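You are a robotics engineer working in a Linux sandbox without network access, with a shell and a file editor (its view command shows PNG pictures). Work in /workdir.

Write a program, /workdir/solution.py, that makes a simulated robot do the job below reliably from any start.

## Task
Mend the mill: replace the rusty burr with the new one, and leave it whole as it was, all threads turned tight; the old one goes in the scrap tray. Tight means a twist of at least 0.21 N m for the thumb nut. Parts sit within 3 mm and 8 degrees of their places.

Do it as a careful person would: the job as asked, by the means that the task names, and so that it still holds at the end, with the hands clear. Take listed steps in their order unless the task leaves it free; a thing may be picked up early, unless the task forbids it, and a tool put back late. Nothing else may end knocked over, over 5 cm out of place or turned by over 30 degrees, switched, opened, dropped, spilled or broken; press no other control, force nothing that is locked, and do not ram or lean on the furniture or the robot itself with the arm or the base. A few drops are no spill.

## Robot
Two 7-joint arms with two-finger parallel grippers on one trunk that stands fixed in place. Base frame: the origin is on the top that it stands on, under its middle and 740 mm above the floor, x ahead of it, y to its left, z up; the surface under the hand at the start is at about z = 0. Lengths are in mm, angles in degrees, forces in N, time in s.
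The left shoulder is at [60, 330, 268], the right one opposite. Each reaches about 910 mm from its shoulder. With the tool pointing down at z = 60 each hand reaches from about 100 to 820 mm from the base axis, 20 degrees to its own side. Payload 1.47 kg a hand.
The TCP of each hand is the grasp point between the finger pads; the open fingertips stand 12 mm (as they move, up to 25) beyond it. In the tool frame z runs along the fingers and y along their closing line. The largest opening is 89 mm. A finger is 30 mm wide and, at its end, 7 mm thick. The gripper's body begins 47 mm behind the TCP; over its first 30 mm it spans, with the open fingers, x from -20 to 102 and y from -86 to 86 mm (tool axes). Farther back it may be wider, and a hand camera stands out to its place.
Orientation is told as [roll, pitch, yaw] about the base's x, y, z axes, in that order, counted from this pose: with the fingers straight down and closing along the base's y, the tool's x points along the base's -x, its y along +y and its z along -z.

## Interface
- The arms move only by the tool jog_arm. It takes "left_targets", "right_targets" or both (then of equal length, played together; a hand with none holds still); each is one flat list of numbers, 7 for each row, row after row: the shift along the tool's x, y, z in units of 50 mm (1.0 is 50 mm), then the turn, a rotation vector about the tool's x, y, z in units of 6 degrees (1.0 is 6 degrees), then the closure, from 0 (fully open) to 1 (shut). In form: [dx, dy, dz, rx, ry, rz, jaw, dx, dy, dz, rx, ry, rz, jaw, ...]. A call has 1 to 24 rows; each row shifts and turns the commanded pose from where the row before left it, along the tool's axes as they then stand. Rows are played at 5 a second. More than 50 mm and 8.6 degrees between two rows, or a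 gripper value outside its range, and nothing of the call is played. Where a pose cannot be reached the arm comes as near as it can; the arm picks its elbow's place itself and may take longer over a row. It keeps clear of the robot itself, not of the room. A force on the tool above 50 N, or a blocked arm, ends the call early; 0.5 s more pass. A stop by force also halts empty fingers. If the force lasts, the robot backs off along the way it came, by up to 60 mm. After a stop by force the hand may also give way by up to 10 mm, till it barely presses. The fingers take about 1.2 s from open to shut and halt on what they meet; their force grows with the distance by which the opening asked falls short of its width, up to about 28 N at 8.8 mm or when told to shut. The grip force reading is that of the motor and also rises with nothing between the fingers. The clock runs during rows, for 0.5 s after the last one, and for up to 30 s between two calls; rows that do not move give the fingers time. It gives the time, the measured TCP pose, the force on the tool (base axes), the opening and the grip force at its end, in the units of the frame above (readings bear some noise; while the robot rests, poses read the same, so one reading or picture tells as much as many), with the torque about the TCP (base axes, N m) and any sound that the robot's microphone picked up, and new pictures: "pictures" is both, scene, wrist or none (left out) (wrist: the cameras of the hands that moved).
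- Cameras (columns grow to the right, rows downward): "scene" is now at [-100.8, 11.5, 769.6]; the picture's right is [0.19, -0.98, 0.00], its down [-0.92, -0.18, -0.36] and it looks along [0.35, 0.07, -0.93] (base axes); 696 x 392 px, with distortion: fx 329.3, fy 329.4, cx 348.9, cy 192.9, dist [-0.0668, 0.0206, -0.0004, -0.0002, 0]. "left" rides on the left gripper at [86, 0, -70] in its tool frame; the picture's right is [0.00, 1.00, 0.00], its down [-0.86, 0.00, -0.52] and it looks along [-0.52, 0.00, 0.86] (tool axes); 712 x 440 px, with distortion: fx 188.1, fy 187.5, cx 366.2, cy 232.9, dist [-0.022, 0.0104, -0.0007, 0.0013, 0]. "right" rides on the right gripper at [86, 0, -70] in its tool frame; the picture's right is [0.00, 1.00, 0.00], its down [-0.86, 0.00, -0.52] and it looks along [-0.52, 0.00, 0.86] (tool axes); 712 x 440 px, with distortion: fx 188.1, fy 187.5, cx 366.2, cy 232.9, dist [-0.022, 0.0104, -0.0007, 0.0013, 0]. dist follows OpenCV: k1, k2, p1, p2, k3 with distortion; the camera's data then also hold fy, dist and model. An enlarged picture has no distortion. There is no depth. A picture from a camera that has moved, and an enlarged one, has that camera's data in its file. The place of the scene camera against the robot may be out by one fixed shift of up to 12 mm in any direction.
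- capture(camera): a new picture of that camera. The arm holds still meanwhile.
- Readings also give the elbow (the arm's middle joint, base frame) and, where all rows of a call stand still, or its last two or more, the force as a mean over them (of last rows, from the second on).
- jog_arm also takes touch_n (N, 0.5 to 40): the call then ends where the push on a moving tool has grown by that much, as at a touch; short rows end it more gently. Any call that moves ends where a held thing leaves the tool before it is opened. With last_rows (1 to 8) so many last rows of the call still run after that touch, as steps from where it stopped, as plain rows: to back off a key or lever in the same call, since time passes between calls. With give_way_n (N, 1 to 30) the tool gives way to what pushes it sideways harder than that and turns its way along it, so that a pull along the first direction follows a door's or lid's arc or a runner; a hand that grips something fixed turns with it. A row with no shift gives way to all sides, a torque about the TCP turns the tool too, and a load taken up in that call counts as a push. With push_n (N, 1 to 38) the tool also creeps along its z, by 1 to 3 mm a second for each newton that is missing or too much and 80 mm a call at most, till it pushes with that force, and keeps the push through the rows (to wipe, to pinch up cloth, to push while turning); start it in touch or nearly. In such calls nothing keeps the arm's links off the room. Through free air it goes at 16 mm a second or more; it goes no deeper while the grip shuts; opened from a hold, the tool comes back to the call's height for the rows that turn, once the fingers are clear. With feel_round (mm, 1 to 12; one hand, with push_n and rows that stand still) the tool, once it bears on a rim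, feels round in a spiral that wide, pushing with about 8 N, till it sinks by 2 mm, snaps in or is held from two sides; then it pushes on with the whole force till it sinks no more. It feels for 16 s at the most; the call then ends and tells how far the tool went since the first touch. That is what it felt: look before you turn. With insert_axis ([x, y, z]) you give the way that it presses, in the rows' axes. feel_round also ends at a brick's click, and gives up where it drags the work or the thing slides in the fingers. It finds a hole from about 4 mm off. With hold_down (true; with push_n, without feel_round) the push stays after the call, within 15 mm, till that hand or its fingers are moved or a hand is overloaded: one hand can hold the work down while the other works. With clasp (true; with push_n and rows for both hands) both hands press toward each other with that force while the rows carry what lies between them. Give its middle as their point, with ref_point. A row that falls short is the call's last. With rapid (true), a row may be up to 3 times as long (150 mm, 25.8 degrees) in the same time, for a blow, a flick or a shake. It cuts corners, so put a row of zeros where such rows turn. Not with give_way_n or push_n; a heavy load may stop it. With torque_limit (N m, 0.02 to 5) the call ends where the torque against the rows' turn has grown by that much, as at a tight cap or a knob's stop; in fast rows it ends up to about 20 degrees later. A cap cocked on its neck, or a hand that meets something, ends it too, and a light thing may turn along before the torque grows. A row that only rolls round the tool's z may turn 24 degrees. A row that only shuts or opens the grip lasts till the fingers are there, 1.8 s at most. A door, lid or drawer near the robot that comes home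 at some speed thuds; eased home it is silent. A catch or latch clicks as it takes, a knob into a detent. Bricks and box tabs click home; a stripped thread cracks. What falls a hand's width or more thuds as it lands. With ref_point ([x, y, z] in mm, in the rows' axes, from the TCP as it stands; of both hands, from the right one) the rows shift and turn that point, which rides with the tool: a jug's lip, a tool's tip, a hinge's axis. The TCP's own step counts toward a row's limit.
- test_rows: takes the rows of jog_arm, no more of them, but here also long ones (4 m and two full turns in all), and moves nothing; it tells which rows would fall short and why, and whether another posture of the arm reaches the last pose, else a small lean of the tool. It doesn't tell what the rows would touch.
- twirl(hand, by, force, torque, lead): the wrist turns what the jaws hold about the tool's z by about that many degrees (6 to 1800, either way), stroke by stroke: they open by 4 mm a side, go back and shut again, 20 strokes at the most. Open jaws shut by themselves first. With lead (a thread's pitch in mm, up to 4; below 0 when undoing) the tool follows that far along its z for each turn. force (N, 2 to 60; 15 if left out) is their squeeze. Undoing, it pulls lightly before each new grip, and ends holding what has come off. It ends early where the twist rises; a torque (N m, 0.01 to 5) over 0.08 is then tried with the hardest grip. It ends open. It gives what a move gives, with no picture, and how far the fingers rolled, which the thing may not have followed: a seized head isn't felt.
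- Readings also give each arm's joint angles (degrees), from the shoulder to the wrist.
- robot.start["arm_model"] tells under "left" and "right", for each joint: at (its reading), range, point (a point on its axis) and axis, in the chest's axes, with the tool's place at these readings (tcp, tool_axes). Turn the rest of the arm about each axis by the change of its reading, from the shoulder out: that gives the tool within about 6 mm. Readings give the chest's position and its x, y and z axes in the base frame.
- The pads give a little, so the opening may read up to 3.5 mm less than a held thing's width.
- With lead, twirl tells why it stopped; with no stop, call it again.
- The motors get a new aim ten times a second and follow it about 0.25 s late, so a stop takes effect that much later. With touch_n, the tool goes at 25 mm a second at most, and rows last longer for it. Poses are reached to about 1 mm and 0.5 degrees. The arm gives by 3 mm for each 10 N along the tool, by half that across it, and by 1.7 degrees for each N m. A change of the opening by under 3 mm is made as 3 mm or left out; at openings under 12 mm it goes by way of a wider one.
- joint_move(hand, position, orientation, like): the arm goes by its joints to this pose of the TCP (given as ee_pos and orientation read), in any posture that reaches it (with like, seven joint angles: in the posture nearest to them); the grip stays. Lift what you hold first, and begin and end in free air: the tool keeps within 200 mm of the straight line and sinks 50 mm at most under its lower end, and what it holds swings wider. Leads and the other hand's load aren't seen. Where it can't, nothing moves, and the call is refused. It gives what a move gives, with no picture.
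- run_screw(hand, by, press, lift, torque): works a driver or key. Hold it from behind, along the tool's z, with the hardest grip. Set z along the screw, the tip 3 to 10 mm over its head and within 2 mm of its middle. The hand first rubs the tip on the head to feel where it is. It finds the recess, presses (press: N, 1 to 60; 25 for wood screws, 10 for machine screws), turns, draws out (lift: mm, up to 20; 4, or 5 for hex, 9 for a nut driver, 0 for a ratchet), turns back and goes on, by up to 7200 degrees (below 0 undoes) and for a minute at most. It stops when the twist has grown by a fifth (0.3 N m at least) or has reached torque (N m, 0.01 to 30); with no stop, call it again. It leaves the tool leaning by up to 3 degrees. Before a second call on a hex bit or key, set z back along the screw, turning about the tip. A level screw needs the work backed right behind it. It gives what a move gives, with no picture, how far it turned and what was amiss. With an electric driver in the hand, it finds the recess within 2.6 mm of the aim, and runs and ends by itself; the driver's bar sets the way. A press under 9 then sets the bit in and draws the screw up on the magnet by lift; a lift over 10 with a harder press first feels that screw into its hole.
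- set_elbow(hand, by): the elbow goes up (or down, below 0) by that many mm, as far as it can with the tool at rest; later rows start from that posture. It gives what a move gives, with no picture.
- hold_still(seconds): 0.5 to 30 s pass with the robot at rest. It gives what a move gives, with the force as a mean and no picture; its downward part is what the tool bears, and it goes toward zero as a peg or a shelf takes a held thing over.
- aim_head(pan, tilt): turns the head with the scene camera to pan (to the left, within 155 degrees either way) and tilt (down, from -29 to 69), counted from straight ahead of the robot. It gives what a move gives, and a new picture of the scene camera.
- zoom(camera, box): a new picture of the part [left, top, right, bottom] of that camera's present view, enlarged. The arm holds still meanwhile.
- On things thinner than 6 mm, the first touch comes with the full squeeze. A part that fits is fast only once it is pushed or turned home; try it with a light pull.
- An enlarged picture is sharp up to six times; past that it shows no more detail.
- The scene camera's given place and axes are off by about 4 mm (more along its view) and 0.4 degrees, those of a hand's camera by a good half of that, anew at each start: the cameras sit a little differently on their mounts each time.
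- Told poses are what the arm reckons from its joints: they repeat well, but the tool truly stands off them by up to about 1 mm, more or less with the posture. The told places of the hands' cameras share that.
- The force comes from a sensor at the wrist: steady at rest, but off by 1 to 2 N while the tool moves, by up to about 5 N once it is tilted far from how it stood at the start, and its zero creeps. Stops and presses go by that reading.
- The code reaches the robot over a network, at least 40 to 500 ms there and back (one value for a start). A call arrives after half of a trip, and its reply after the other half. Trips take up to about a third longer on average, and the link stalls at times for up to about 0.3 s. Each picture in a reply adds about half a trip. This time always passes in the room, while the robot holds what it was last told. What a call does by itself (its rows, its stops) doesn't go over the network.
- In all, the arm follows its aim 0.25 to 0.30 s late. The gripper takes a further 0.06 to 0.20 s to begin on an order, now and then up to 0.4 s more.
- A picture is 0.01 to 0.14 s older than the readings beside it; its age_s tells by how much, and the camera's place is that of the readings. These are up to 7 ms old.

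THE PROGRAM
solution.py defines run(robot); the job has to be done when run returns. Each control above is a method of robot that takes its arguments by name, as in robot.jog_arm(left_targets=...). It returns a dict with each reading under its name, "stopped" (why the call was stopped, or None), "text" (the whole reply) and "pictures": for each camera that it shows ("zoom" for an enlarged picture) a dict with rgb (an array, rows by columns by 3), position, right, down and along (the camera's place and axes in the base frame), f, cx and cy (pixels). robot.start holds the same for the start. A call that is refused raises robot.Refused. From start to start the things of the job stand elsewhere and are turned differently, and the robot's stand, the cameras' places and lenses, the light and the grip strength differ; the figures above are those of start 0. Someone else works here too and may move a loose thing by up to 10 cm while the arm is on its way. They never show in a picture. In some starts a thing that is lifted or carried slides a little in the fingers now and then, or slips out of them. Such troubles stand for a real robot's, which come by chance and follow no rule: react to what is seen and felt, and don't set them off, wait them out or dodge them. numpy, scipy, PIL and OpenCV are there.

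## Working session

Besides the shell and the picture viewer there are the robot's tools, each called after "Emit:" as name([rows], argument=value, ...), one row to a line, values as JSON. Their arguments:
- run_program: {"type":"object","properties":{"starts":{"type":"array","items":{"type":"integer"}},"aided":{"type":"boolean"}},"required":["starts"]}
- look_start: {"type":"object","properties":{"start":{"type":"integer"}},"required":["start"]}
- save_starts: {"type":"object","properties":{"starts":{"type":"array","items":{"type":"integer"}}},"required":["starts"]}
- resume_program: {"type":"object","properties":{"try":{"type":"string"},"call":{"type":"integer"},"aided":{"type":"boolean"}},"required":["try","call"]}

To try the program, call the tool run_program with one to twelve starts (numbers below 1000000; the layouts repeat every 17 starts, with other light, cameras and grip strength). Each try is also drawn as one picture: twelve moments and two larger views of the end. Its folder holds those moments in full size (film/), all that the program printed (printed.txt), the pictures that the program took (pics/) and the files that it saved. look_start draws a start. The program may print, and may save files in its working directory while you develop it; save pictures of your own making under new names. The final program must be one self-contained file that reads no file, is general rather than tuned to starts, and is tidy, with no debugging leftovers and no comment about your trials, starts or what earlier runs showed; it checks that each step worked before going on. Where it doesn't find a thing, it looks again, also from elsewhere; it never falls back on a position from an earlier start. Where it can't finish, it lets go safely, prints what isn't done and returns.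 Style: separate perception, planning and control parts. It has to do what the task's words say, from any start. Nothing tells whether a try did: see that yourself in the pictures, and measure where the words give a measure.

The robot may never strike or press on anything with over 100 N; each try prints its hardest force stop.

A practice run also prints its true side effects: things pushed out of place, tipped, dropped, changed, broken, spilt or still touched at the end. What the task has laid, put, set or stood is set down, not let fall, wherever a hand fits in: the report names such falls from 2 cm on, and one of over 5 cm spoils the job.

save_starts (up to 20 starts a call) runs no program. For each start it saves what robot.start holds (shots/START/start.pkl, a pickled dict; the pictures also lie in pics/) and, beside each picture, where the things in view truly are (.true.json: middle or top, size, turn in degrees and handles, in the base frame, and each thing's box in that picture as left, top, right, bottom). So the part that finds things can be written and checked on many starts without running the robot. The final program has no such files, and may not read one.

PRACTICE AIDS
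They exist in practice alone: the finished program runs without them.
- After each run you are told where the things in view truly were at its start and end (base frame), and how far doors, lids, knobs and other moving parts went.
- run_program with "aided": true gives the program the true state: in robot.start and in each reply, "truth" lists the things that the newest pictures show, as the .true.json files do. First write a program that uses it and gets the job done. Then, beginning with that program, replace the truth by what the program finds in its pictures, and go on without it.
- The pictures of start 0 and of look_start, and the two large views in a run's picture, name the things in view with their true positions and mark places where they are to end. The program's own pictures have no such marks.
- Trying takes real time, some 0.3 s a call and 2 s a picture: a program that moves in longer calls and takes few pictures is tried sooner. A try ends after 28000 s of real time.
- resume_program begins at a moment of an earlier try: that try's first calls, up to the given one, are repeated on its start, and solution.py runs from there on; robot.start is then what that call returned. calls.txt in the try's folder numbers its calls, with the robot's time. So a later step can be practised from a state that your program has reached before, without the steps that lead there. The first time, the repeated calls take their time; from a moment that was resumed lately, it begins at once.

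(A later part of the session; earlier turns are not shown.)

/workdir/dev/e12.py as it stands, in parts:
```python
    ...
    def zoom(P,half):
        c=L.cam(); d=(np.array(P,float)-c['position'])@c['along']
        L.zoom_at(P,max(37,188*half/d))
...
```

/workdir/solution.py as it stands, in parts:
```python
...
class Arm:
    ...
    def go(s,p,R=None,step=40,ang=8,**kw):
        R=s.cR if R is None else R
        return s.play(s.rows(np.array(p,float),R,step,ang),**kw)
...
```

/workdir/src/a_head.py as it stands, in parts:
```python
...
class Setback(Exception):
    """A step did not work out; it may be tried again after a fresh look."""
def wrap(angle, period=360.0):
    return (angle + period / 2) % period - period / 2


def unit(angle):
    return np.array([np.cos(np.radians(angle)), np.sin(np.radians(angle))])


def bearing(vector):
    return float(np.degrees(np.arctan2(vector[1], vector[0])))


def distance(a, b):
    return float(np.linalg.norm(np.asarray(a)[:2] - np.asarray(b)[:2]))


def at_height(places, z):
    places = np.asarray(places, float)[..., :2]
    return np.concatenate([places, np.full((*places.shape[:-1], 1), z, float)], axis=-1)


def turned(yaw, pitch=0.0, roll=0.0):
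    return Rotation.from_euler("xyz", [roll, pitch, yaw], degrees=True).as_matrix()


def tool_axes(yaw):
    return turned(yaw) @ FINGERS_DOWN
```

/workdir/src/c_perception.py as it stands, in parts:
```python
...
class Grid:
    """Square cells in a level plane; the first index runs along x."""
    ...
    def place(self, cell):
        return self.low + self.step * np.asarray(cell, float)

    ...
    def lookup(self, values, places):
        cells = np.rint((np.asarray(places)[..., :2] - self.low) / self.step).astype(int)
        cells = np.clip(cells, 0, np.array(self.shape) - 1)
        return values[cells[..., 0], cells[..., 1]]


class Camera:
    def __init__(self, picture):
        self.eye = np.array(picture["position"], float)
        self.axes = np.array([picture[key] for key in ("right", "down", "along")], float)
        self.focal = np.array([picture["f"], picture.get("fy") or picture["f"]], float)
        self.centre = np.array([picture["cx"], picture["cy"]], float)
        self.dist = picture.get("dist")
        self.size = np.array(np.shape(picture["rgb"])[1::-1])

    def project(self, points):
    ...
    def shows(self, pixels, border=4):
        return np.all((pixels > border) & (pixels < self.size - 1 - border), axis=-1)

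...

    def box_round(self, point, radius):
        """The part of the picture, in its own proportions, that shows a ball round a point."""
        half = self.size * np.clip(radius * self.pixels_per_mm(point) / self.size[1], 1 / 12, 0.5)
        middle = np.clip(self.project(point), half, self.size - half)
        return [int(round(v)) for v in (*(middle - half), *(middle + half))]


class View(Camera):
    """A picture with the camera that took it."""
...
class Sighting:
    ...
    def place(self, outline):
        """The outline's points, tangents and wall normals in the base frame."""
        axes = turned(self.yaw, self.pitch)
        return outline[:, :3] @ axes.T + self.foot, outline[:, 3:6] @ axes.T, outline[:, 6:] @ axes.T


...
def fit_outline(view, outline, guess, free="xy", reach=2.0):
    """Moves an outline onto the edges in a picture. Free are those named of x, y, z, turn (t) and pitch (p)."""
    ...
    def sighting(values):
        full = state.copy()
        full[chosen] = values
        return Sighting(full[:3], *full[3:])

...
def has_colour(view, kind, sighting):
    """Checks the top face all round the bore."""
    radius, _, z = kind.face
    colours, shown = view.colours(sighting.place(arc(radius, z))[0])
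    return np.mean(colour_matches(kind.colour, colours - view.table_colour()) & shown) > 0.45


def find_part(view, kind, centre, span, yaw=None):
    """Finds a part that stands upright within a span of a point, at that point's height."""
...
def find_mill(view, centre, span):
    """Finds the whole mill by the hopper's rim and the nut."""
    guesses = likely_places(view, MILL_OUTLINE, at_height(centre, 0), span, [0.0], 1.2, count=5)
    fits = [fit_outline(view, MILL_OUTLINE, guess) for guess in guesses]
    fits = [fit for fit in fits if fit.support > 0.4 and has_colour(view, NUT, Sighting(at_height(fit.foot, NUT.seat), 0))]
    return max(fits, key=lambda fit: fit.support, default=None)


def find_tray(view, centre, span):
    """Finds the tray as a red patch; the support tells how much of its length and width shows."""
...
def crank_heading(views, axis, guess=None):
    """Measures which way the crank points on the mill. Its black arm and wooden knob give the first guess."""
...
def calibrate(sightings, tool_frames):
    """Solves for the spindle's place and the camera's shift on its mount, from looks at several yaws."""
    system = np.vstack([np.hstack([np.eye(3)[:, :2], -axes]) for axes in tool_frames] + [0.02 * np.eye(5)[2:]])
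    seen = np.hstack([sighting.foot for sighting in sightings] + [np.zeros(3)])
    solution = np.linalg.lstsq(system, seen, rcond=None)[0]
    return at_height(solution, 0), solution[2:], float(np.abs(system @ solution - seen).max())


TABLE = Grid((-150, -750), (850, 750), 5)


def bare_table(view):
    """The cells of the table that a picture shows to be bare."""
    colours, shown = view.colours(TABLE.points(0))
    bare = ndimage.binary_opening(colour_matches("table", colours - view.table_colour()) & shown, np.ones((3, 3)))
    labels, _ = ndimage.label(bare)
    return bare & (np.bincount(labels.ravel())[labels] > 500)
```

```bash
cd /workdir; cat > src/d_planning.py <<'E'
# ----------------------------------------------------------------------------------------------------
# Planning. A stance is a pose of a hand with its fingers straight down: x, y and z of the TCP, and yaw.
# ----------------------------------------------------------------------------------------------------

FINGER_REACH = 25       # fingertips beyond the TCP, near a grip
FINGER_PLAY = 14        # the hand opens this much wider than a part
LOOSE_HEIGHT = 55       # higher than any loose part on the table
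TWIST_LIMIT = 150
POLE = np.array([[0, 0, 50, 800], [48, 0, 28, 800]], float)


class Reach:
    """The geometry of one arm. In polar terms a stance is azimuth, radius and the twist of the wrist."""

    def __init__(self, model, chest):
        self.model, self.chest = model, np.asarray(chest, float)
        self.shoulder = (self.chest + model["point"][0])[:2]

    def tool_pose(self, joints):
        points = np.array([*self.model["point"], self.model["tcp"]], float)
        axes, frame = np.array(self.model["axis"], float), np.array(self.model["tool_axes"], float)
        for i, change in enumerate(np.radians(np.subtract(joints, self.model["at"]))):
            turn = Rotation.from_rotvec(axes[i] * change / np.linalg.norm(axes[i])).as_matrix().T
            points[i + 1:] = (points[i + 1:] - points[i]) @ turn + points[i]
            axes[i + 1:] = axes[i + 1:] @ turn
            frame = frame @ turn
        return self.chest + points[-1], frame.T

    def polar(self, stances):
        stances = np.asarray(stances, float)
        x, y = np.moveaxis(stances[..., :2] - self.shoulder, -1, 0)
        azimuth = np.degrees(np.arctan2(y, x))
        return np.stack([azimuth, np.hypot(x, y), wrap(stances[..., 3] - azimuth - 180)], -1)

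    def stances(self, polar, z):
        azimuth, radius, twist = np.moveaxis(np.asarray(polar, float), -1, 0)
        x, y = radius * unit(azimuth)
        return np.stack([x + self.shoulder[0], y + self.shoulder[1], z + 0 * x, azimuth + 180 + twist], -1)

    def posture(self, stance):
        """Joint angles for a stance, with the whole arm in one upright plane."""
        azimuth, _, twist = self.polar(stance)
        sense = np.sign(self.model["axis"][0][2])

        def joints(bends):
            return [sense * azimuth, bends[0], 0, bends[1], 0, bends[2], -sense * twist]

        def misses(bends):
            position, axes = self.tool_pose(joints(bends))
            return np.hstack([position - stance[:3], 100 * (axes - tool_axes(stance[3])).ravel()])

        return np.array(joints(least_squares(misses, [0, 90, 90]).x))

    def margin(self, places, nearest=170, farthest=705):
        """How far places lie inside the ring that the hand reaches."""
        radius = np.linalg.norm(np.asarray(places)[..., :2] - self.shoulder, axis=-1)
        return np.minimum(radius - nearest, farthest - radius)


@dataclass(eq=False)
class Part:
    kind: Kind
    foot: np.ndarray
    yaw: float
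    place: str                  # "mill", "table", "tray", "hand" or "lost"
    grip_turn: float = 0.0      # the hand's yaw counted from the part's
    grip_offset: np.ndarray = field(default_factory=lambda: np.zeros(3))    # the foot from the TCP, tool axes

    def discs(self):
        return [(*(self.foot[:2] + x * unit(self.yaw)), radius, self.foot[2] + top) for x, radius, top in self.kind.discs]

    def grip_stance(self, yaw):
        return np.array([*self.foot[:2], self.foot[2] + self.kind.tips + FINGER_REACH, yaw])

    def held_stance(self, foot, yaw):
        """The stance in which the hand holds this part with its foot at a place."""
        return np.array([*(foot - tool_axes(yaw) @ self.grip_offset), yaw])


def hand_discs(kind, held=None):
    """Upright discs that cover the hand and its load: x and y in the frame of its yaw, radius, bottom from the TCP."""
    half = (kind.width + FINGER_PLAY) / 2
    discs = [(0, 0, 48, 47), (-45, 0, 36, 47), (-78, 0, 32, 47)]
    for side in (-1, 1):
        discs += [(0, side * (half + 3), 17, -FINGER_REACH), (0, side * (half + 22), 20, 0), (0, side * 54, 32, 47)]
    if held:
        bottom = -held.grip_offset[2]
        discs += [(*(x * unit(-held.grip_turn)), radius, bottom - 0.2 * x) for x, radius, _ in kind.discs]
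    return np.array(discs, float)


class Bench:
    """What is known of the table: the mill, the tray, the parts, and where something else stands."""

    def __init__(self):
        self.mill = self.tray = None
        self.parts = {}
        self.avoided = []
        self.open_space = np.zeros(TABLE.shape)

    def fixed_discs(self):
        discs = [(*self.mill.foot[:2], MILL_RADIUS, 50), (*self.mill.foot[:2], 8, STUD_TOP)] if self.mill else []
        if self.tray:
            axes = turned(self.tray.yaw)[:2, :2]
            discs += [(*(self.tray.foot[:2] + axes @ (x, y)), 30, TRAY_HEIGHT) for x in (-42, 0, 42) for y in (-27, 27)]
        return discs + self.avoided

    def obstacles(self, apart_from=None):
        standing = [part for part in self.parts.values() if part is not apart_from and part.place not in ("hand", "lost")]
        return np.array([*POLE, *self.fixed_discs(), *(disc for part in standing for disc in part.discs())])

    def chart(self, bare):
        """Takes all that is neither bare table nor a known thing as tall, and notes each cell's distance from it."""
        cells = TABLE.points(0)[..., :2]
        for x, y, radius, _ in self.obstacles()[len(POLE):]:
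            bare = bare | (np.linalg.norm(cells - (x, y), axis=-1) < radius + 22)
        tall = ndimage.binary_opening(~bare, np.ones((7, 7)))
        self.open_space = TABLE.step * (ndimage.distance_transform_edt(~tall) - ndimage.distance_transform_edt(tall))

    def clearance(self, stances, discs, apart_from=None):
        """The least gap between the hand's discs and anything that stands up to them, for each stance."""
        stances = np.asarray(stances, float)
        cos, sin = unit(stances[..., 3:])
        x = stances[..., :1] + cos * discs[:, 0] - sin * discs[:, 1]
        y = stances[..., 1:2] + sin * discs[:, 0] + cos * discs[:, 1]
        gaps = TABLE.lookup(self.open_space, np.stack([x, y], -1)) - discs[:, 2]
        for ox, oy, radius, top in self.obstacles(apart_from):
            gap = np.hypot(x - ox, y - oy) - radius - discs[:, 2]
            gaps = np.where(stances[..., 2:3] + discs[:, 3] < top + 6, np.minimum(gaps, gap), gaps)
        return gaps.min(-1)

    def safe_height(self):
        """The height above which fingertips and loads pass over the mill."""
        return max(STUD_TOP, *self.obstacles()[len(POLE):, 3]) + 12


def ease(bench, reach, stances, discs, apart_from=None):
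    """Rates stances by the room round the hand and the twist of the wrist."""
    twist = np.abs(reach.polar(stances)[..., 2])
    room = np.minimum(bench.clearance(stances, discs, apart_from), 45)
    return np.where(twist < TWIST_LIMIT, room - 0.04 * twist - 0.5 * np.maximum(twist - 120, 0), -np.inf)


def best_first(stances, scores, count=12):
    return [stances[i] for i in np.argsort(-scores)[:count] if np.isfinite(scores[i])]


def grip_stances(bench, reach, part):
    """Ways to take a part, best first. The way in which it came off the mill is sure to put it back."""
    turns = np.arange(0, 360, 180 if part.kind.period >= 180 else 30)
    stances = np.array([part.grip_stance(part.yaw + part.grip_turn + turn) for turn in turns])
    if part.place == "mill":
        scores = ease(bench, reach, stances + (0, 0, LOOSE_HEIGHT, 0), hand_discs(part.kind), part)
    else:
        scores = ease(bench, reach, stances, hand_discs(part.kind), part)
        scores[0] += 25 * (part.kind is not NEW_BURR)
    return best_first(stances, scores)


def seating_stances(bench, reach, part):
    """Ways to hold a part on its seat in the mill, best first: as it was, else turned so that it looks the same."""
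    turns = np.arange(0, 360, part.kind.period or 30)
    seat = at_height(bench.mill.foot, part.kind.seat)
    stances = np.array([part.held_stance(seat, bench.mill.yaw + part.grip_turn + turn) for turn in turns])
    scores = ease(bench, reach, stances + (0, 0, 2 * LOOSE_HEIGHT, 0), hand_discs(part.kind))
    scores[0] += 60 * (part.kind is not NEW_BURR)
    return best_first(stances, scores)


def parking_stances(bench, reach, part, near, also=None):
    """Free spots on the table for a held part, best first. They lie in easy reach, also of another arm if named."""
    spots = Grid((120, -600), (600, 600), 20).points(0).reshape(-1, 3)
    for arm in filter(None, (reach, also)):
        spots = spots[arm.margin(spots, 240, 620) > 0]
    yaws = reach.polar(np.hstack([spots, spots[:, :1]]))[:, :1] + 180 + np.arange(-120, 121, 30)
    stances = np.array([part.held_stance(spot, yaw) for spot, row in zip(spots, yaws) for yaw in row])
    discs = hand_discs(part.kind, part)
    scores = ease(bench, reach, stances, discs) - 0.08 * np.linalg.norm(stances[:, :2] - near[:2], axis=1)
    scores[bench.clearance(stances, discs) < 12] = -np.inf
    return best_first(stances, scores, 30)[::3]


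def tray_stances(bench, reach, part):
    """Ways to stand a held part in the tray, best first."""
    axes = turned(bench.tray.yaw)
    spots = np.array([bench.tray.foot + axes @ (x, y, TRAY_FLOOR) for x in (-22, 0, 22) for y in (-8, 0, 8)])
    stances = np.array([part.held_stance(spot, yaw) for spot in spots for yaw in range(0, 360, 30)])
    scores = ease(bench, reach, stances, hand_discs(part.kind)) + np.minimum(reach.margin(stances), 30)
    return best_first(stances, scores - 0.3 * np.linalg.norm(stances[:, :2] - bench.tray.foot[:2], axis=1))


def routes(bench, reach, start, goal, discs, count=3):
    """Level paths round the arm's shoulder from one stance to another, the roomiest short ones first."""
    first, last = reach.polar(start), reach.polar(goal)
    share = np.linspace(0, 1, 21)[:, None]
    bulges = np.array([(azimuth, radius, twist) for azimuth in (0, -8, 8) for radius in (0, -50, 50, -110, 110, -180)
                       for twist in (0, -45, 45, -90, 90)])
    paths = first + share * (last - first) + np.sin(np.pi * share) * bulges[:, None]
    low = np.minimum([-np.inf, 200, -TWIST_LIMIT], np.minimum(first, last))
    high = np.maximum([np.inf, 630, TWIST_LIMIT], np.maximum(first, last))
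    paths = reach.stances(np.clip(paths, low, high), goal[2])
    steps = np.linalg.norm(np.diff(paths, axis=1) * (1, 1, 1, 1.5), axis=2)
    squeeze = np.maximum(20 - bench.clearance(paths, discs), 0)
    costs = np.sum(steps * (1 + 0.02 * (squeeze[:, 1:] ** 2 + squeeze[:, :-1] ** 2)), axis=1)
    return [paths[i] for i in np.argsort(costs)[:count]]


def choose_worker(bench, reaches):
    """The arm that reaches the mill best and, if one does, also the tray and the new burr."""
    def fitness(reach):
        loose = [reach.margin(bench.parts[NEW_BURR].foot), reach.margin(bench.tray.foot) + 15]
        at_mill = reach.margin(bench.mill.foot, 190, 665)
        return 4 * min(at_mill, 0) + np.clip(loose, -15, 30).sum() + 0.2 * min(at_mill, 150)

    return int(np.argmax([fitness(reach) for reach in reaches]))


E
cat > src/e_control.py <<'E'
# ----------------------------------------------------------------------------------------------------
# Control
# ----------------------------------------------------------------------------------------------------

FULL_OPENING = 88.8
ROWS_PER_CALL = 24
UPRIGHT = np.array([0, -10, 0, 20, 0, 10, 0], float)
READY_RADIUS, READY_HEIGHT = 340, 390


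class Arm:
    """One arm with its gripper and camera. It keeps track of the commanded pose, to which the rows add."""

    def __init__(self, robot, side):
        self.robot, self.side = robot, side
        self.reach = Reach(robot.start["arm_model"][side], robot.start["chest position"])
        self.read(robot.start)
        self.aim, self.aim_axes = self.position, self.axes
        self.jaw = float(np.clip(1 - self.opening / FULL_OPENING, 0, 1))
        self.lens = Camera(robot.start["pictures"][side])
        self.mount = (self.lens.eye - self.position) @ self.axes, self.lens.axes @ self.axes
        self.camera_shift = np.zeros(3)
        self.upright = False

    def read(self, reply):
        self.position = np.array(reply[f"{self.side}_ee_pos"], float)
        self.axes = turned(*reply[f"{self.side}_orientation"][::-1]) @ FINGERS_DOWN
        self.force = np.array(reply[f"{self.side}_force"], float)
        self.opening = reply[f"{self.side}_gripper_width"]
        self.joints = np.array(reply[f"{self.side}_joint angles"], float)

    @property
    def yaw(self):
        return bearing(-self.aim_axes[:, 0])

    @property
    def stance(self):
        return np.array([*self.aim, self.yaw])

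    def rows(self, poses, step, turn):
        """Rows that lead from the commanded pose through these poses."""
        rows, position, axes = [], self.aim, self.aim_axes
        for goal, goal_axes in poses:
            shift, spin = goal - position, Rotation.from_matrix(axes.T @ goal_axes).as_rotvec()
            count = int(np.ceil(max(np.linalg.norm(shift) / step, np.degrees(np.linalg.norm(spin)) / turn, 0.5)))
            for k in range(count):
                local = (axes @ Rotation.from_rotvec(spin * k / count).as_matrix()).T @ shift
                rows.append([*(local / count / 50), *(np.degrees(spin) / count / 6), self.jaw])
            position, axes = goal, goal_axes
        return rows

    def targets(self, rows):
        return {f"{self.side}_targets": [float(value) for row in rows for value in row]}

    def play(self, rows, **guards):
        """Plays rows, and tells whether one of the guards ended them."""
        for first in range(0, len(rows), ROWS_PER_CALL):
            batch, before = rows[first:first + ROWS_PER_CALL], self.aim
            reply = self.robot.jog_arm(**self.targets(batch), **guards)
            self.read(reply)
            for row in batch:
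                self.aim = self.aim + self.aim_axes @ row[:3] * 50
                self.aim_axes = self.aim_axes @ Rotation.from_rotvec(np.radians(row[3:6]) * 6).as_matrix()
            short = "out of reach" in reply["text"]
            if reply["stopped"] or short or "push_n" in guards:
                self.aim, self.aim_axes = self.position, self.axes
            elif np.linalg.norm(self.aim - before) > 15:
                self.aim = (self.aim + self.position) / 2
            if short:
                raise Setback(f"the {self.side} arm fell short of its aim")
            if reply["stopped"]:
                if guards and "asked" in reply["stopped"]:
                    return True
                raise Setback(reply["stopped"])
        return False

    def move(self, stances, step=40, turn=8, **guards):
        return self.play(self.rows([(s[:3], tool_axes(s[3])) for s in np.atleast_2d(stances)], step, turn), **guards)

    def can_move(self, stances):
        rows = self.rows([(s[:3], tool_axes(s[3])) for s in stances], np.inf, 170)
        return "fall short" not in self.robot.test_rows(**self.targets(rows))["text"]

    def to_height(self, z, step=30, **guards):
        return self.move([*self.aim[:2], z, self.yaw], step, **guards)

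    def roll(self, angle, sink=0.0, turn=24, **guards):
        """Turns clockwise, as seen from above, about the fingers' axis."""
        count = int(np.ceil(abs(angle) / turn))
        return self.play([[0, 0, sink / count / 50, 0, 0, angle / count / 6, self.jaw]] * count, **guards) if count else False

    def set_opening(self, width):
        jaw = float(np.clip(1 - width / FULL_OPENING, 0, 1))
        if jaw != self.jaw:
            self.jaw = jaw
            self.play([[0, 0, 0, 0, 0, 0, jaw]] * 2)

    def look(self, point=None, radius=None):
        """The whole picture of the hand's camera, or an enlarged one of a ball round a point."""
        if point is None:
            picture = self.robot.capture(camera=self.side)["pictures"][self.side]
        else:
            self.lens.eye, self.lens.axes = self.position + self.axes @ self.mount[0], self.mount[1] @ self.axes.T
            picture = self.robot.zoom(camera=self.side, box=self.lens.box_round(point, radius))["pictures"]["zoom"]
        return View(picture, self.axes @ self.camera_shift)

    def swing(self, joints, splits=3):
        """Goes by the joints to a posture; where the way is refused, in two halves."""
        position, axes = self.reach.tool_pose(joints)
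        orientation = Rotation.from_matrix(axes @ FINGERS_DOWN).as_euler("xyz", degrees=True)
        try:
            reply = self.robot.joint_move(hand=self.side, position=position.tolist(), orientation=orientation.tolist(),
                                          like=joints.tolist())
        except self.robot.Refused as refusal:
            if not splits:
                raise Setback(str(refusal))
            self.swing((self.joints + joints) / 2, splits - 1)
            return self.swing(joints, splits - 1)
        self.read(reply)
        self.aim, self.aim_axes = self.position, self.axes
        if reply["stopped"]:
            raise Setback(reply["stopped"])

    def stand_upright(self):
        """Out of the way of the head camera and the other arm."""
        if not self.upright:
            higher = [*self.aim[:2], max(self.aim[2], READY_HEIGHT), self.yaw]
            if higher[2] > self.aim[2] + 10 and self.can_move([higher]):
                self.move(higher)
            azimuth = self.reach.polar(self.stance)[0]
            self.swing(UPRIGHT + np.eye(7)[0] * self.reach.posture(self.reach.stances([azimuth, READY_RADIUS, 0], READY_HEIGHT))[0])
            self.upright = True

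    def get_ready(self, toward):
        """From upright to a stance high over the table, in the direction of a place."""
        if self.upright:
            azimuth = bearing(toward[:2] - self.reach.shoulder)
            self.swing(self.reach.posture(self.reach.stances([azimuth, READY_RADIUS, 0], READY_HEIGHT)))
            self.upright = False


E
```

```text
(no output)
```

```bash
cd /workdir; python3 - <<'E'
s=open('src/d_planning.py').read()
s=s.replace('''def routes(bench, reach, start, goal, discs, count=3):
    """Level paths round the arm's shoulder from one stance to another, the roomiest short ones first."""''','''def routes(bench, reach, start, goal, discs, count=2):
    """Paths round the shoulder, the roomiest short ones first. They keep the start's height where the arm can."""''')
s=s.replace('''    paths = reach.stances(np.clip(paths, low, high), goal[2])
''','''    paths = np.clip(paths, low, high)
    ceiling = np.interp(paths[..., 1], (450, 620), (start[2], goal[2]))
    paths = reach.stances(paths, np.maximum(ceiling, goal[2]))
''')
s=s.replace('''    return [paths[i] for i in np.argsort(costs)[:count]]
''','''    order = np.argsort(costs)[:count]
    strides = np.clip(28 / (steps[order].max(1) + 1e-6), 1, 20).astype(int)
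    return [path[:0:-stride][::-1] for path, stride in zip(paths[order], strides)]
''')
s=s.replace("(1, 1, 1, 1.5), axis=2)","(1, 1, 1, 3.5), axis=2)")
s=s.replace('''    def margin(self, places''','''    def high_stance(self, place, twist=0.0):
        """A stance above everything on the table, as near to a place as the arm gets up there."""
        azimuth, radius, _ = self.polar([*place[:2], 0, 0])
        return self.stances([azimuth, np.clip(radius, 270, 430), twist], HIGH)

    def margin(self, places''')
s=s.replace("TWIST_LIMIT = 150\n","HIGH = 390\nTWIST_LIMIT = 150\n")
open('src/d_planning.py','w').write(s)
s=open('src/e_control.py').read()
s=s.replace("READY_RADIUS, READY_HEIGHT = 340, 390\n","")
i=s.index("    def stand_upright")
s=s[:i]+'''    def withdraw(self):
        """Up and away from everything on the table."""
        if not self.upright:
            high = self.reach.high_stance(self.aim)
            high[2:] = max(high[2], self.aim[2]), self.yaw
            if self.can_move([high]):
                self.move(high)

    def stand_upright(self):
        """Out of the way of the head camera and the other arm."""
        if not self.upright:
            self.withdraw()
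            self.swing(np.array([self.reach.posture(self.reach.high_stance(self.aim))[0], *UPRIGHT]))
            self.upright = True

    def get_ready(self, place):
        """From upright to a stance high over a place."""
        if self.upright:
            self.swing(self.reach.posture(self.reach.high_stance(place)))
            self.upright = False


'''
s=s.replace("UPRIGHT = np.array([0, -10, 0, 20, 0, 10, 0], float)","UPRIGHT = (-10, 0, 20, 0, 10, 0)    # joints 2 to 7")
open('src/e_control.py','w').write(s)
s=open('src/c_perception.py').read()
s=s.replace('''    def box_round(self''','''    def extent(self):
        """The middle and half-sides of the part of the work area that is in view."""
        points = WORK_AREA.points(0).reshape(-1, 3)
        points = points[self.shows(self.project(points))]
        low, high = (points.min(0), points.max(0)) if len(points) else (np.zeros(3), np.zeros(3))
        return (low + high) / 2, (high - low)[:2] / 2 + WORK_AREA.step

    def box_round(self''')
s=s.replace('''TABLE = Grid((-150, -750), (850, 750), 5)


def bare''','''def bare''')
s=s.replace('''class Camera:''','''TABLE = Grid((-150, -750), (850, 750), 5)
WORK_AREA = Grid((20, -560), (600, 560), 20)


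class Camera:''')
s=s.replace("fit.support > 0.4 and has_colour(view, NUT","fit.support > 0.35 and has_colour(view, NUT")
open('src/c_perception.py','w').write(s)
E
cat > src/f_job.py <<'E'
# ----------------------------------------------------------------------------------------------------
# The job
# ----------------------------------------------------------------------------------------------------

ATTEMPTS = 6
NUT_FREE = NUT.seat + THREAD_TURNS * THREAD_PITCH      # height of the nut's foot where its thread takes
NUT_OPENING = 38


class Repair:
    def __init__(self, robot):
        self.robot = robot
        self.arms = [Arm(robot, side) for side in HANDS]
        self.worker = self.helper = None
        self.bench = Bench()
        self.bare = np.zeros(TABLE.shape, bool)
        self.stroke = None      # the yaws between which the hand can turn over the nut

    # Looking --------------------------------------------------------------------------------------

    def head_views(self):
        whole = View(self.robot.aim_head(pan=0, tilt=69)["pictures"]["scene"])
        boxes = [whole.box_round((270, y, 20), 185) for y in (230, -230)]
        return [whole] + [View(self.robot.zoom(camera="scene", box=box)["pictures"]["zoom"]) for box in boxes]

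    def survey(self):
        """Finds the mill, the tray and the new burr, charts the table and chooses the working arm."""
        views = [View(picture) for picture in self.robot.start["pictures"].values()]
        for arm in self.arms:
            arm.stand_upright()
        views += self.head_views()
        self.bare = np.any([bare_table(view) for view in views], axis=0)
        best = lambda found: max(filter(None, found), key=lambda s: s.support, default=None)
        bench = self.bench
        bench.mill = best(find_mill(view, *view.extent()) for view in views[-2:])
        bench.tray = best(find_tray(view, *view.extent()) for view in views[-2:])
        burr = best(find_part(view, NEW_BURR, *view.extent()) for view in views[-2:])
        if not (bench.mill and bench.tray and burr):
            raise Setback("not found")
        bench.parts[NEW_BURR] = Part(NEW_BURR, burr.foot, 0.0, "table")
        bench.avoided = [(*bench.mill.foot[:2], 105, 142)]
        bench.chart(self.bare)
        choice = choose_worker(bench, [arm.reach for arm in self.arms])
        self.worker, self.helper = self.arms[choice], self.arms[1 - choice]

    def measure_mill(self):
        """Measures the spindle's place, the crank's heading and the camera's place on the hand."""
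        arm, bench = self.worker, self.bench
        arm.set_opening(NUT.width + FINGER_PLAY)
        arm.get_ready(bench.mill.foot)
        self.bare |= bare_table(arm.look())
        bench.chart(self.bare)
        self.go_over_mill()
        mill = find_mill(arm.look(at_height(bench.mill.foot, 100), 120), bench.mill.foot, 50)
        if not mill:
            raise Setback("the mill is not where it was seen")
        bench.mill = mill
        self.go_over_mill()
        self.stroke = self.free_stroke()
        views, sightings, frames = [], [], []
        for yaw in np.linspace(*self.stroke, 4):
            self.turn_to(yaw)
            view = arm.look(at_height(mill.foot, 108), 100)
            guess = find_mill(view, mill.foot, 12)
            if guess:
                views.append(view)
                sightings.append(fit_outline(view, MILL_OUTLINE, guess, "xyz"))
                frames.append(arm.axes)
        axis, arm.camera_shift, miss = calibrate(sightings, frames)
        for view, axes in zip(views, frames):
            view.eye += axes @ arm.camera_shift
        heading = crank_heading(views, axis)
        note("mill", axis, arm.camera_shift, miss, heading, [s.support for s in sightings], self.stroke)
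        if len(views) < 3 or miss > 0.8 or heading is None:
            raise Setback("the mill could not be measured")
        bench.mill, bench.avoided = Sighting(axis, heading), []
        for kind in (OLD_BURR, BUSH, HOPPER, COLLAR, CRANK, NUT):
            bench.parts[kind] = Part(kind, at_height(axis, kind.seat), heading, "mill")
        bench.chart(self.bare)

    def locate(self, arm, part):
        """Looks for a loose part round where it was last seen."""
        view = arm.look(part.foot + (0, 0, 20), 140)
        found = find_part(view, part.kind, part.foot, 125)
        note("locate", part.kind.name, found and (found.foot - part.foot, found.yaw - part.yaw, found.support))
        if not found:
            raise Setback(f"the {part.kind.name} is not to be seen")
        self.update(part, found)

    @staticmethod
    def update(part, sighting):
        part.foot = sighting.foot
        if part.kind.period:
            part.yaw += wrap(sighting.yaw - part.yaw, part.kind.period)

    # Moving about ---------------------------------------------------------------------------------

    def travel(self, arm, goals, kind, held=None):
        """Takes the hand over the first of these stances that it can reach, and returns that."""
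        discs = hand_discs(kind, held)
        height = self.bench.safe_height() + (held.grip_offset[2] if held else FINGER_REACH)
        for goal in goals:
            arm.get_ready(goal)
            if arm.aim[2] < height - 3:
                arm.to_height(height)
            over = np.array([*goal[:2], height, goal[3]])
            for path in routes(self.bench, arm.reach, arm.stance, over, discs):
                if arm.can_move([*path, goal]):
                    arm.move(path, step=30 if held else 40)
                    if arm.aim[2] > height + 3:
                        arm.move(over)
                    return goal
        raise Setback(f"the {arm.side} hand finds no way to its place for the {kind.name}")

    def go_over_mill(self):
        arm, bench = self.worker, self.bench
        stances = np.array([[*bench.mill.foot[:2], bench.safe_height() + FINGER_REACH, yaw] for yaw in range(0, 360, 15)])
        self.travel(arm, best_first(stances, ease(bench, arm.reach, stances, hand_discs(NUT))), NUT)

    def turn_to(self, yaw):
        """Rolls the working hand to a yaw within its stroke."""
        middle = np.mean(self.stroke)
        self.worker.roll(wrap(self.worker.yaw - middle) - wrap(yaw - middle))

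    def free_stroke(self):
        """The least and greatest yaw to which the hand can roll from here, down at the nut."""
        arm = self.worker
        twist, ends = arm.reach.polar(arm.stance)[2], []
        for sense in (-1, 1):
            for turn in np.arange(125 - sense * twist, -1, -20):
                stances = [[*arm.aim[:2], NUT.seat + NUT.tips + FINGER_REACH, arm.yaw + sense * t] for t in np.linspace(0, turn, 9)]
                if self.bench.clearance(np.add(stances, (0, 0, LOOSE_HEIGHT, 0)), hand_discs(NUT)[:3]).min() > -10 and arm.can_move(stances):
                    break
            ends.append(arm.yaw + sense * max(turn, 0))
        return ends

    # Handling -------------------------------------------------------------------------------------

    def grip(self, arm, kind):
        arm.set_opening(0)
        if abs(arm.opening - kind.width) > 2:
            raise Setback(f"the fingers did not meet the {kind.name}")

    def reach_for(self, arm, part):
        """Brings the open fingers round a part."""
        kind, bench = part.kind, self.bench
        arm.set_opening(kind.width + FINGER_PLAY)
        stance = self.travel(arm, grip_stances(bench, arm.reach, part), kind)
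        for _ in range(3 * (part.place != "mill")):
            expected = part.foot
            self.locate(arm, part)
            stance = self.travel(arm, grip_stances(bench, arm.reach, part), kind)
            if distance(expected, part.foot) < 30:
                break
        if part.place != "mill":
            arm.move([*stance[:2], max(LOOSE_HEIGHT + FINGER_REACH, stance[2] + 20), stance[3]])
        else:
            arm.move([*stance[:2], STUD_TOP + 8 + FINGER_REACH, stance[3]])
        if arm.move(stance, step=5, touch_n=4):
            raise Setback(f"the fingers touched something over the {kind.name}")

    def see_between_fingers(self, arm, part, foot):
        kind = part.kind
        view = arm.look(foot + (0, 0, kind.top / 2), 75 if kind in (HOPPER, CRANK) else 40)
        found = find_part(view, kind, foot, 6, part.yaw)
        note("between", kind.name, found and (arm.axes.T @ (found.foot - foot), found.yaw - part.yaw, found.support))
        return found

    def pick_up(self, arm, part):
        kind = part.kind
        self.reach_for(arm, part)
        if part.place != "mill":
            found = self.see_between_fingers(arm, part, part.foot)
            if not found or distance(found.foot, arm.position) > 4:
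                raise Setback(f"the {kind.name} is not between the fingers")
            self.update(part, found)
        self.grip(arm, kind)
        if part.place != "mill":
            self.update(part, self.see_between_fingers(arm, part, part.foot) or found)
        self.lift(arm, part)

    def lift(self, arm, part):
        part.grip_offset = arm.axes.T @ (part.foot - arm.position)
        part.grip_turn = wrap(arm.yaw - part.yaw)
        on_spindle, part.place = part.place == "mill", "hand"
        note("lift", part.kind.name, part.grip_offset, part.grip_turn)
        if on_spindle and arm.to_height(STUD_TOP + 4 + part.grip_offset[2], step=5, touch_n=10):
            raise Setback(f"the {part.kind.name} sticks on the spindle")

    def release(self, arm, part, place, z):
        part.foot = at_height(arm.position + arm.axes @ part.grip_offset, z)
        part.yaw, part.place = arm.yaw - part.grip_turn, place
        arm.set_opening(part.kind.width + FINGER_PLAY)

    def set_down(self, arm, part, stance, place):
        """Lowers a held part till it stands, and lets go."""
        level = stance[2] - part.grip_offset[2]
        arm.move(stance + (0, 0, LOOSE_HEIGHT + 20 * (part.kind is CRANK), 0))
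        force = 8 if part.kind is CRANK else 3
        touched = arm.move(stance + (0, 0, 6, 0), step=5, touch_n=force + 1) or arm.move(stance - (0, 0, 6, 0), step=2, touch_n=force)
        note("set down", part.kind.name, touched, arm.position[2] - stance[2])
        if not touched or arm.position[2] > stance[2] + 8:
            self.bench.avoided.append((*stance[:2], 40, LOOSE_HEIGHT))
            raise Setback(f"the {part.kind.name} did not come to stand")
        self.release(arm, part, place, round(level))

    def park(self, arm, part, also=None):
        spots = parking_stances(self.bench, arm.reach, part, self.bench.mill.foot, also)
        self.set_down(arm, part, self.travel(arm, spots, part.kind, part), "table")

    def scrap(self, arm, part):
        bench = self.bench
        for _ in range(4):
            self.travel(arm, tray_stances(bench, arm.reach, part), part.kind, part)
            expected = bench.tray.foot
            tray = find_tray(arm.look(expected, 170), expected, 130)
            note("tray", tray)
            if not tray:
                raise Setback("the tray is not to be seen")
            bench.tray = tray
            if tray.support > 0.85 and distance(tray.foot, expected) < 30:
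                break
        self.set_down(arm, part, self.travel(arm, tray_stances(bench, arm.reach, part), part.kind, part), "tray")

    def seat(self, arm, part):
        """Puts a held part over the spindle and down on its seat."""
        kind = part.kind
        stance = self.travel(arm, seating_stances(self.bench, arm.reach, part), kind, part)
        part.yaw = arm.yaw - part.grip_turn
        self.see_between_fingers(arm, part, arm.position + arm.axes @ part.grip_offset)
        rest = NUT_FREE if kind is NUT else kind.seat
        stance = stance + (0, 0, rest - kind.seat, 0)
        above = stance + (0, 0, STUD_TOP + 3 - rest, 0)
        arm.move(above, step=5)
        touched = arm.move(stance + (0, 0, 5, 0), step=4, touch_n=6) or arm.move(stance - (0, 0, 4, 0), step=2, touch_n=4)
        note("seat", kind.name, touched, arm.position - stance[:3], arm.force)
        if not touched or arm.position[2] > stance[2] + 2:
            raise Setback(f"the {kind.name} did not go down on its seat")
        self.release(arm, part, "mill", rest)
        part.foot = at_height(self.bench.mill.foot, rest)

    # The nut --------------------------------------------------------------------------------------

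    def grip_nut(self, yaw):
        arm, nut = self.worker, self.bench.parts[NUT]
        arm.set_opening(NUT_OPENING)
        self.turn_to(yaw)
        arm.move(nut.grip_stance(arm.yaw))
        self.grip(arm, NUT)

    def unscrew_nut(self):
        arm, nut = self.worker, self.bench.parts[NUT]
        self.reach_for(arm, nut)
        low, high = self.stroke
        turned_by = 0.0
        while turned_by < 360 * (THREAD_TURNS + 3):
            self.grip_nut(low)
            rise = min((high - low) / 360 * THREAD_PITCH, NUT_FREE + 0.5 - nut.foot[2])
            arm.roll(low - high, sink=-rise)
            turned_by += high - low
            nut.foot[2] = min(nut.foot[2] + rise, NUT_FREE)
            note("undo", turned_by, arm.opening, arm.force)
            if turned_by > 360 * THREAD_TURNS + 60:
                before = arm.position
                if not arm.to_height(arm.aim[2] + 4, step=1, touch_n=5):
                    nut.foot += arm.position - before
                    return self.lift(arm, nut)
        raise Setback("the thumb nut does not come off")

    def screw_nut(self):
        arm, nut = self.worker, self.bench.parts[NUT]
        low, high = self.stroke
        turned_by = 0.0
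        while turned_by < 360 * (THREAD_TURNS + 3):
            self.grip_nut(high)
            sink = min((high - low) / 360 * THREAD_PITCH, nut.foot[2] - NUT.seat)
            near = turned_by + high - low > 360 * THREAD_TURNS - 120
            stopped = arm.roll(high - low, sink=sink + 0.5 * (turned_by == 0), turn=6 if near else 24, torque_limit=0.3)
            done = wrap(high - arm.yaw - 150) + 150
            turned_by += done
            nut.foot[2] -= sink * done / (high - low)
            note("screw", turned_by, stopped, arm.opening, arm.force)
            if stopped:
                break
        for _ in range(2):
            self.grip_nut(np.mean(self.stroke) + 30)
            stopped = arm.roll(60, turn=3, torque_limit=0.5)
            note("tight", stopped, wrap(np.mean(self.stroke) + 30 - arm.yaw), arm.opening)
        arm.set_opening(NUT.width + FINGER_PLAY)

    # The whole ------------------------------------------------------------------------------------

    def do(self):
        self.survey()
        self.measure_mill()
        arm, parts = self.worker, self.bench.parts
        self.unscrew_nut()
        self.park(arm, parts[NUT])
        for kind in (CRANK, COLLAR, HOPPER, BUSH):
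            self.pick_up(arm, parts[kind])
            self.park(arm, parts[kind])
        self.pick_up(arm, parts[OLD_BURR])
        self.scrap(arm, parts[OLD_BURR])
        for kind in (NEW_BURR, BUSH, HOPPER, COLLAR, CRANK, NUT):
            self.pick_up(arm, parts[kind])
            self.seat(arm, parts[kind])
        self.screw_nut()
        self.go_over_mill()
        note("heading", crank_heading([arm.look(at_height(self.bench.mill.foot, 108), 100)], self.bench.mill.foot, self.bench.mill.yaw), self.bench.mill.yaw)
        arm.withdraw()


def run(robot):
    try:
        Repair(robot).do()
    except Setback as setback:
        print("Not done:", setback)
E
cat > dev/debug.py <<'E'


# ---- development only
np.set_printoptions(precision=2, suppress=True, linewidth=200)
_T = [0.0]
def _f(x):
    if isinstance(x, (float, np.floating)): return f"{x:.2f}"
    if isinstance(x, (list, tuple)): return "(" + " ".join(map(_f, x)) + ")"
    return str(x)
def note(*a): print(f"[{_T[0]:.0f} c{_N[0]}]", *map(_f, a))
_N = [0]
class _Spy:
    def __init__(s, r): s._r = r
    def __getattr__(s, k):
        v = getattr(s._r, k)
        if k in ("start", "Refused"): return v
        def call(**kw):
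            _N[0] += 1
            try: out = v(**kw)
            except s._r.Refused as e:
                note("REFUSED", k, str(e)[:200]); raise
            _T[0] = out.get("time", _T[0])
            if k == "test_rows" and "fall short" in out["text"]: note("  test:", out["text"][:150])
            if k != "test_rows":
                extra = [t for t in out["text"].split("\n") if any(w in t for w in ("sound", "heard", "thud", "click", "crack", "out of reach"))]
                if extra: note("  !!", extra)
                if out["stopped"] and "asked" not in out["stopped"]: note("  STOP", out["stopped"])
            return out
        return call
_run = run
def run(robot): _run(_Spy(robot))
E
cat > dev/build.sh <<'E'
#!/bin/bash
# build.sh [extra dev files...]
cd /workdir; cat src/*.py dev/debug.py "$@" > solution.py; python3 -m pyflakes solution.py 2>/dev/null; python3 -c "import ast;ast.parse(open('/workdir/solution.py').read())"; wc -l solution.py
E
chmod +x dev/build.sh; dev/build.sh
```

```text
1151 solution.py
```

Emit:
run_program(starts=[0], aided=true)

```text
start 0: the program crashed; ended at 20 s after 18 calls; force stops 0; side effects: none; picture: runs/021_start0/film.png
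truly, at the start (base frame, mm): new burr middle [105.0, -14.0, 20.0], turned -28.0 degrees; brass hopper middle [212.0, -100.0, 68.0], turned -90.0 degrees; notched collar middle [212.0, -100.0, 96.0], turned -90.0 degrees; mill crank middle [212.0, -145.0, 121.0], turned -90.0 degrees; thumb nut middle [212.0, -100.0, 118.0], turned -90.0 degrees; rusty burr middle [212.0, -100.0, 46.0], turned -90.0 degrees; scrap tray top [247.0, 167.0, 4.0], turned 88.0 degrees; leaflet middle [512.0, -68.0, 133.0], turned -92.0 degrees; scrap tray middle [247.0, 167.0, 13.0], turned 88.0 degrees
truly, at the end (base frame, mm): new burr middle [105.0, -14.0, 20.0], turned -28.0 degrees; brass bush middle [212.0, -100.0, 74.0], turned -90.0 degrees; brass hopper middle [212.0, -100.0, 68.0], turned -90.0 degrees; notched collar middle [212.0, -100.0, 96.0], turned -90.0 degrees; mill crank middle [212.0, -145.0, 121.0], turned -90.0 degrees; thumb nut middle [212.0, -100.0, 118.0], turned -90.0 degrees; rusty burr middle [212.0, -100.0, 46.0], turned -90.0 degrees; scrap tray top [247.0, 167.0, 4.0], turned 88.0 degrees; leaflet middle [512.0, -68.0, 133.0], turned -92.0 degrees; scrap tray middle [247.0, 167.0, 13.0], turned 88.0 degrees
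Traceback (most recent call last):
  File "solution.py", line 1151, in run
    def run(robot): _run(_Spy(robot))
                    ~~~~^^^^^^^^^^^^^
  File "solution.py", line 1118, in run
    Repair(robot).do()
    ~~~~~~~~~~~~~~~~^^
  File "solution.py", line 1098, in do
    self.measure_mill()
    ~~~~~~~~~~~~~~~~~^^
  File "solution.py", line 862, in measure_mill
    self.stroke = self.free_stroke()
                  ~~~~~~~~~~~~~~~~^^
  File "solution.py", line 935, in free_stroke
    if self.bench.clearance(np.add(stances, (0, 0, LOOSE_HEIGHT, 0)), hand_discs(NUT)[:3]).min() > -10 and arm.can_move(stances):
                                                                                                           ~~~~~~~~~~~~^^^^^^^^^
  File "solution.py", line 739, in can_move
    rows = self.rows([(s[:3], tool_axes(s[3])) for s in stances], np.inf, 170)
  File "solution.py", line 702, in rows
    shift, spin = goal - position, Rotation.from_matrix(axes.T @ goal_axes).as_rotvec()
                  ~~~~~^~~~~~~~~~
TypeError: unsupported operand type(s) for -: 'list' and 'list'
```

```bash
cd /workdir; python3 - <<'E'
s=open('src/e_control.py').read()
s=s.replace("rows = self.rows([(s[:3], tool_axes(s[3])) for s in stances], np.inf, 170)","rows = self.rows(stances, np.inf, 170)")
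s=s.replace("self.rows([(s[:3], tool_axes(s[3])) for s in np.atleast_2d(stances)], step, turn)","self.rows(stances, step, turn)")
s=s.replace('''    def rows(self, poses, step, turn):
        """Rows that lead from the commanded pose through these poses."""''','''    def rows(self, stances, step, turn):
        """Rows that lead from the commanded pose through these stances."""''')
s=s.replace('''        for goal, goal_axes in poses:
''','''        for stance in np.atleast_2d(stances):
            goal, goal_axes = stance[:3], tool_axes(stance[3])
''')
open('src/e_control.py','w').write(s)
E
dev/build.sh
```

```text
1152 solution.py
```

Emit:
run_program(starts=[0], aided=true)

```text
start 0: the program ran to its end; ended at 195 s after 122 calls; force stops 0; side effects: chakki collar is still touched; picture: runs/022_start0/film.png
truly, at the start (base frame, mm): new burr middle [105.0, -14.0, 20.0], turned -28.0 degrees; brass hopper middle [212.0, -100.0, 68.0], turned -90.0 degrees; notched collar middle [212.0, -100.0, 96.0], turned -90.0 degrees; mill crank middle [212.0, -145.0, 121.0], turned -90.0 degrees; thumb nut middle [212.0, -100.0, 118.0], turned -90.0 degrees; rusty burr middle [212.0, -100.0, 46.0], turned -90.0 degrees; scrap tray top [247.0, 167.0, 4.0], turned 88.0 degrees; leaflet middle [512.0, -68.0, 133.0], turned -92.0 degrees; scrap tray middle [247.0, 167.0, 13.0], turned 88.0 degrees
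truly, at the end (base frame, mm): new burr middle [105.0, -14.0, 20.0], turned -28.0 degrees; brass bush middle [212.0, -100.0, 74.0], turned -90.0 degrees; brass hopper middle [212.0, -100.0, 68.0], turned -90.0 degrees; notched collar middle [212.0, -100.0, 96.0], turned -121.0 degrees; mill crank middle [275.0, -284.0, 21.0], turned -71.0 degrees; thumb nut middle [300.0, 18.0, 8.0], turned 14.0 degrees; rusty burr middle [212.0, -100.0, 46.0], turned -90.0 degrees; scrap tray top [247.0, 167.0, 4.0], turned 88.0 degrees; scrap tray middle [247.0, 167.0, 13.0], turned 88.0 degrees; leaflet middle [512.0, -68.0, 133.0], turned -92.0 degrees
[28 c28] mill [ 211.56 -100.05    0.  ] [ 1.51  0.8  -2.29] 0.19 269.88 (0.93 0.96 0.96) (-15.54 234.46)
[43 c37] undo 250.00 28.00 [-0.1 -0.2  0.3]
[53 c42] undo 500.00 28.80 [2.7 2.2 1.1]
[62 c47] undo 750.00 28.80 [2.6 1.6 0.3]
[72 c52] undo 1000.00 28.00 [-0.1 -1.3 -1.3]
[82 c57] undo 1250.00 28.80 [-0.1 -0.4 -0.9]
[92 c62] undo 1500.00 28.80 [3.1 2.5 1.1]
[102 c67] undo 1750.00 28.00 [ 1.1 -1.1 -1.1]
[111 c72] undo 2000.00 28.80 [ 2.2 -0.4 -0.1]
[121 c77] undo 2250.00 28.80 [ 0.8  1.2 -0.1]
[122 c78] lift thumb nut [-0.   -0.36 33.1 ] -35.42
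[132 c85] set down thumb nut True 0.10
[145 c93] lift crank [ 0.25  0.13 27.1 ] -180.00
[157 c100] set down crank True -0.20
[168 c108] lift notched collar [ 0.07 -0.24 27.7 ] -150.00
[182 c115] set down notched collar True 0.50
Not done: the fingers touched something over the hopper
```

View /workdir/runs/022_start0/film.png

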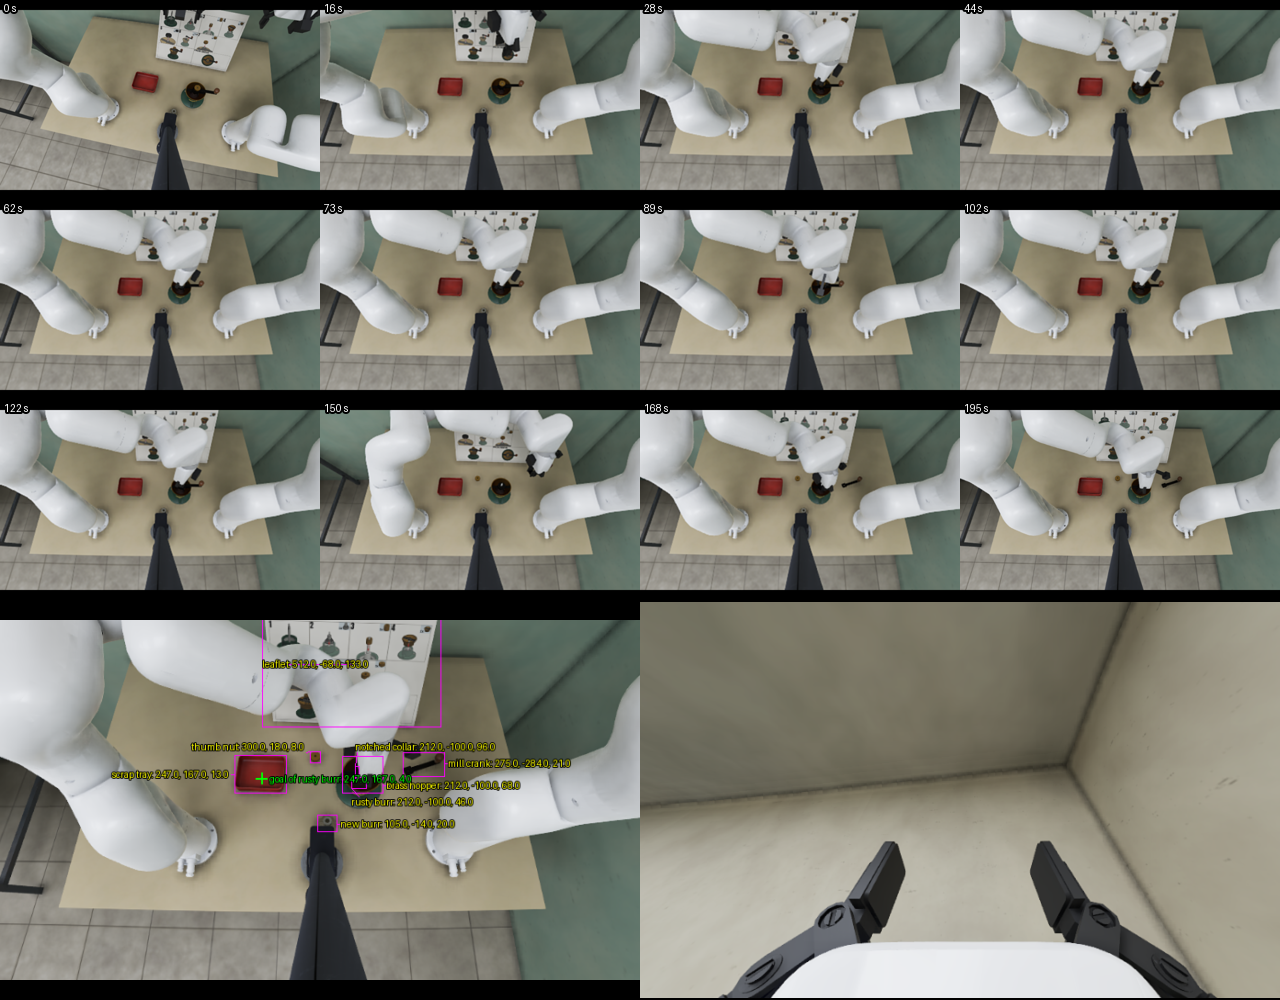

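```bash
cd /workdir; cat runs/022_start0/printed.txt | tail -12; tail -25 runs/022_start0/calls.txt; ls runs/022_start0 runs/022_start0/film
```

```text
[82 c57] undo 1250.00 28.80 [-0.1 -0.4 -0.9]
[92 c62] undo 1500.00 28.80 [3.1 2.5 1.1]
[102 c67] undo 1750.00 28.00 [ 1.1 -1.1 -1.1]
[111 c72] undo 2000.00 28.80 [ 2.2 -0.4 -0.1]
[121 c77] undo 2250.00 28.80 [ 0.8  1.2 -0.1]
[122 c78] lift thumb nut [-0.   -0.36 33.1 ] -35.42
[132 c85] set down thumb nut True 0.10
[145 c93] lift crank [ 0.25  0.13 27.1 ] -180.00
[157 c100] set down crank True -0.20
[168 c108] lift notched collar [ 0.07 -0.24 27.7 ] -150.00
[182 c115] set down notched collar True 0.50
Not done: the fingers touched something over the hopper
98 151.2 s jog_arm
99 154.7 s jog_arm
100 157.0 s jog_arm
101 158.4 s jog_arm
102 159.8 s jog_arm
103 161.5 s jog_arm
104 161.6 s test_rows
105 163.6 s jog_arm
106 164.4 s jog_arm
107 166.7 s jog_arm
108 168.3 s jog_arm
109 170.6 s jog_arm
110 171.5 s jog_arm
111 171.6 s test_rows
112 176.2 s jog_arm
113 177.5 s jog_arm
114 180.1 s jog_arm
115 181.9 s jog_arm
116 183.4 s jog_arm
117 184.8 s jog_arm
118 186.4 s jog_arm
119 186.5 s test_rows
120 191.2 s jog_arm
121 192.0 s jog_arm
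122 194.5 s jog_arm
runs/022_start0:
calls.txt
film
film.png
pics
printed.txt
solution.py

runs/022_start0/film:
00_0s.png
01_16s.png
02_28s.png
03_44s.png
04_62s.png
05_73s.png
06_89s.png
07_102s.png
08_122s.png
09_150s.png
10_168s.png
11_195s.png
```

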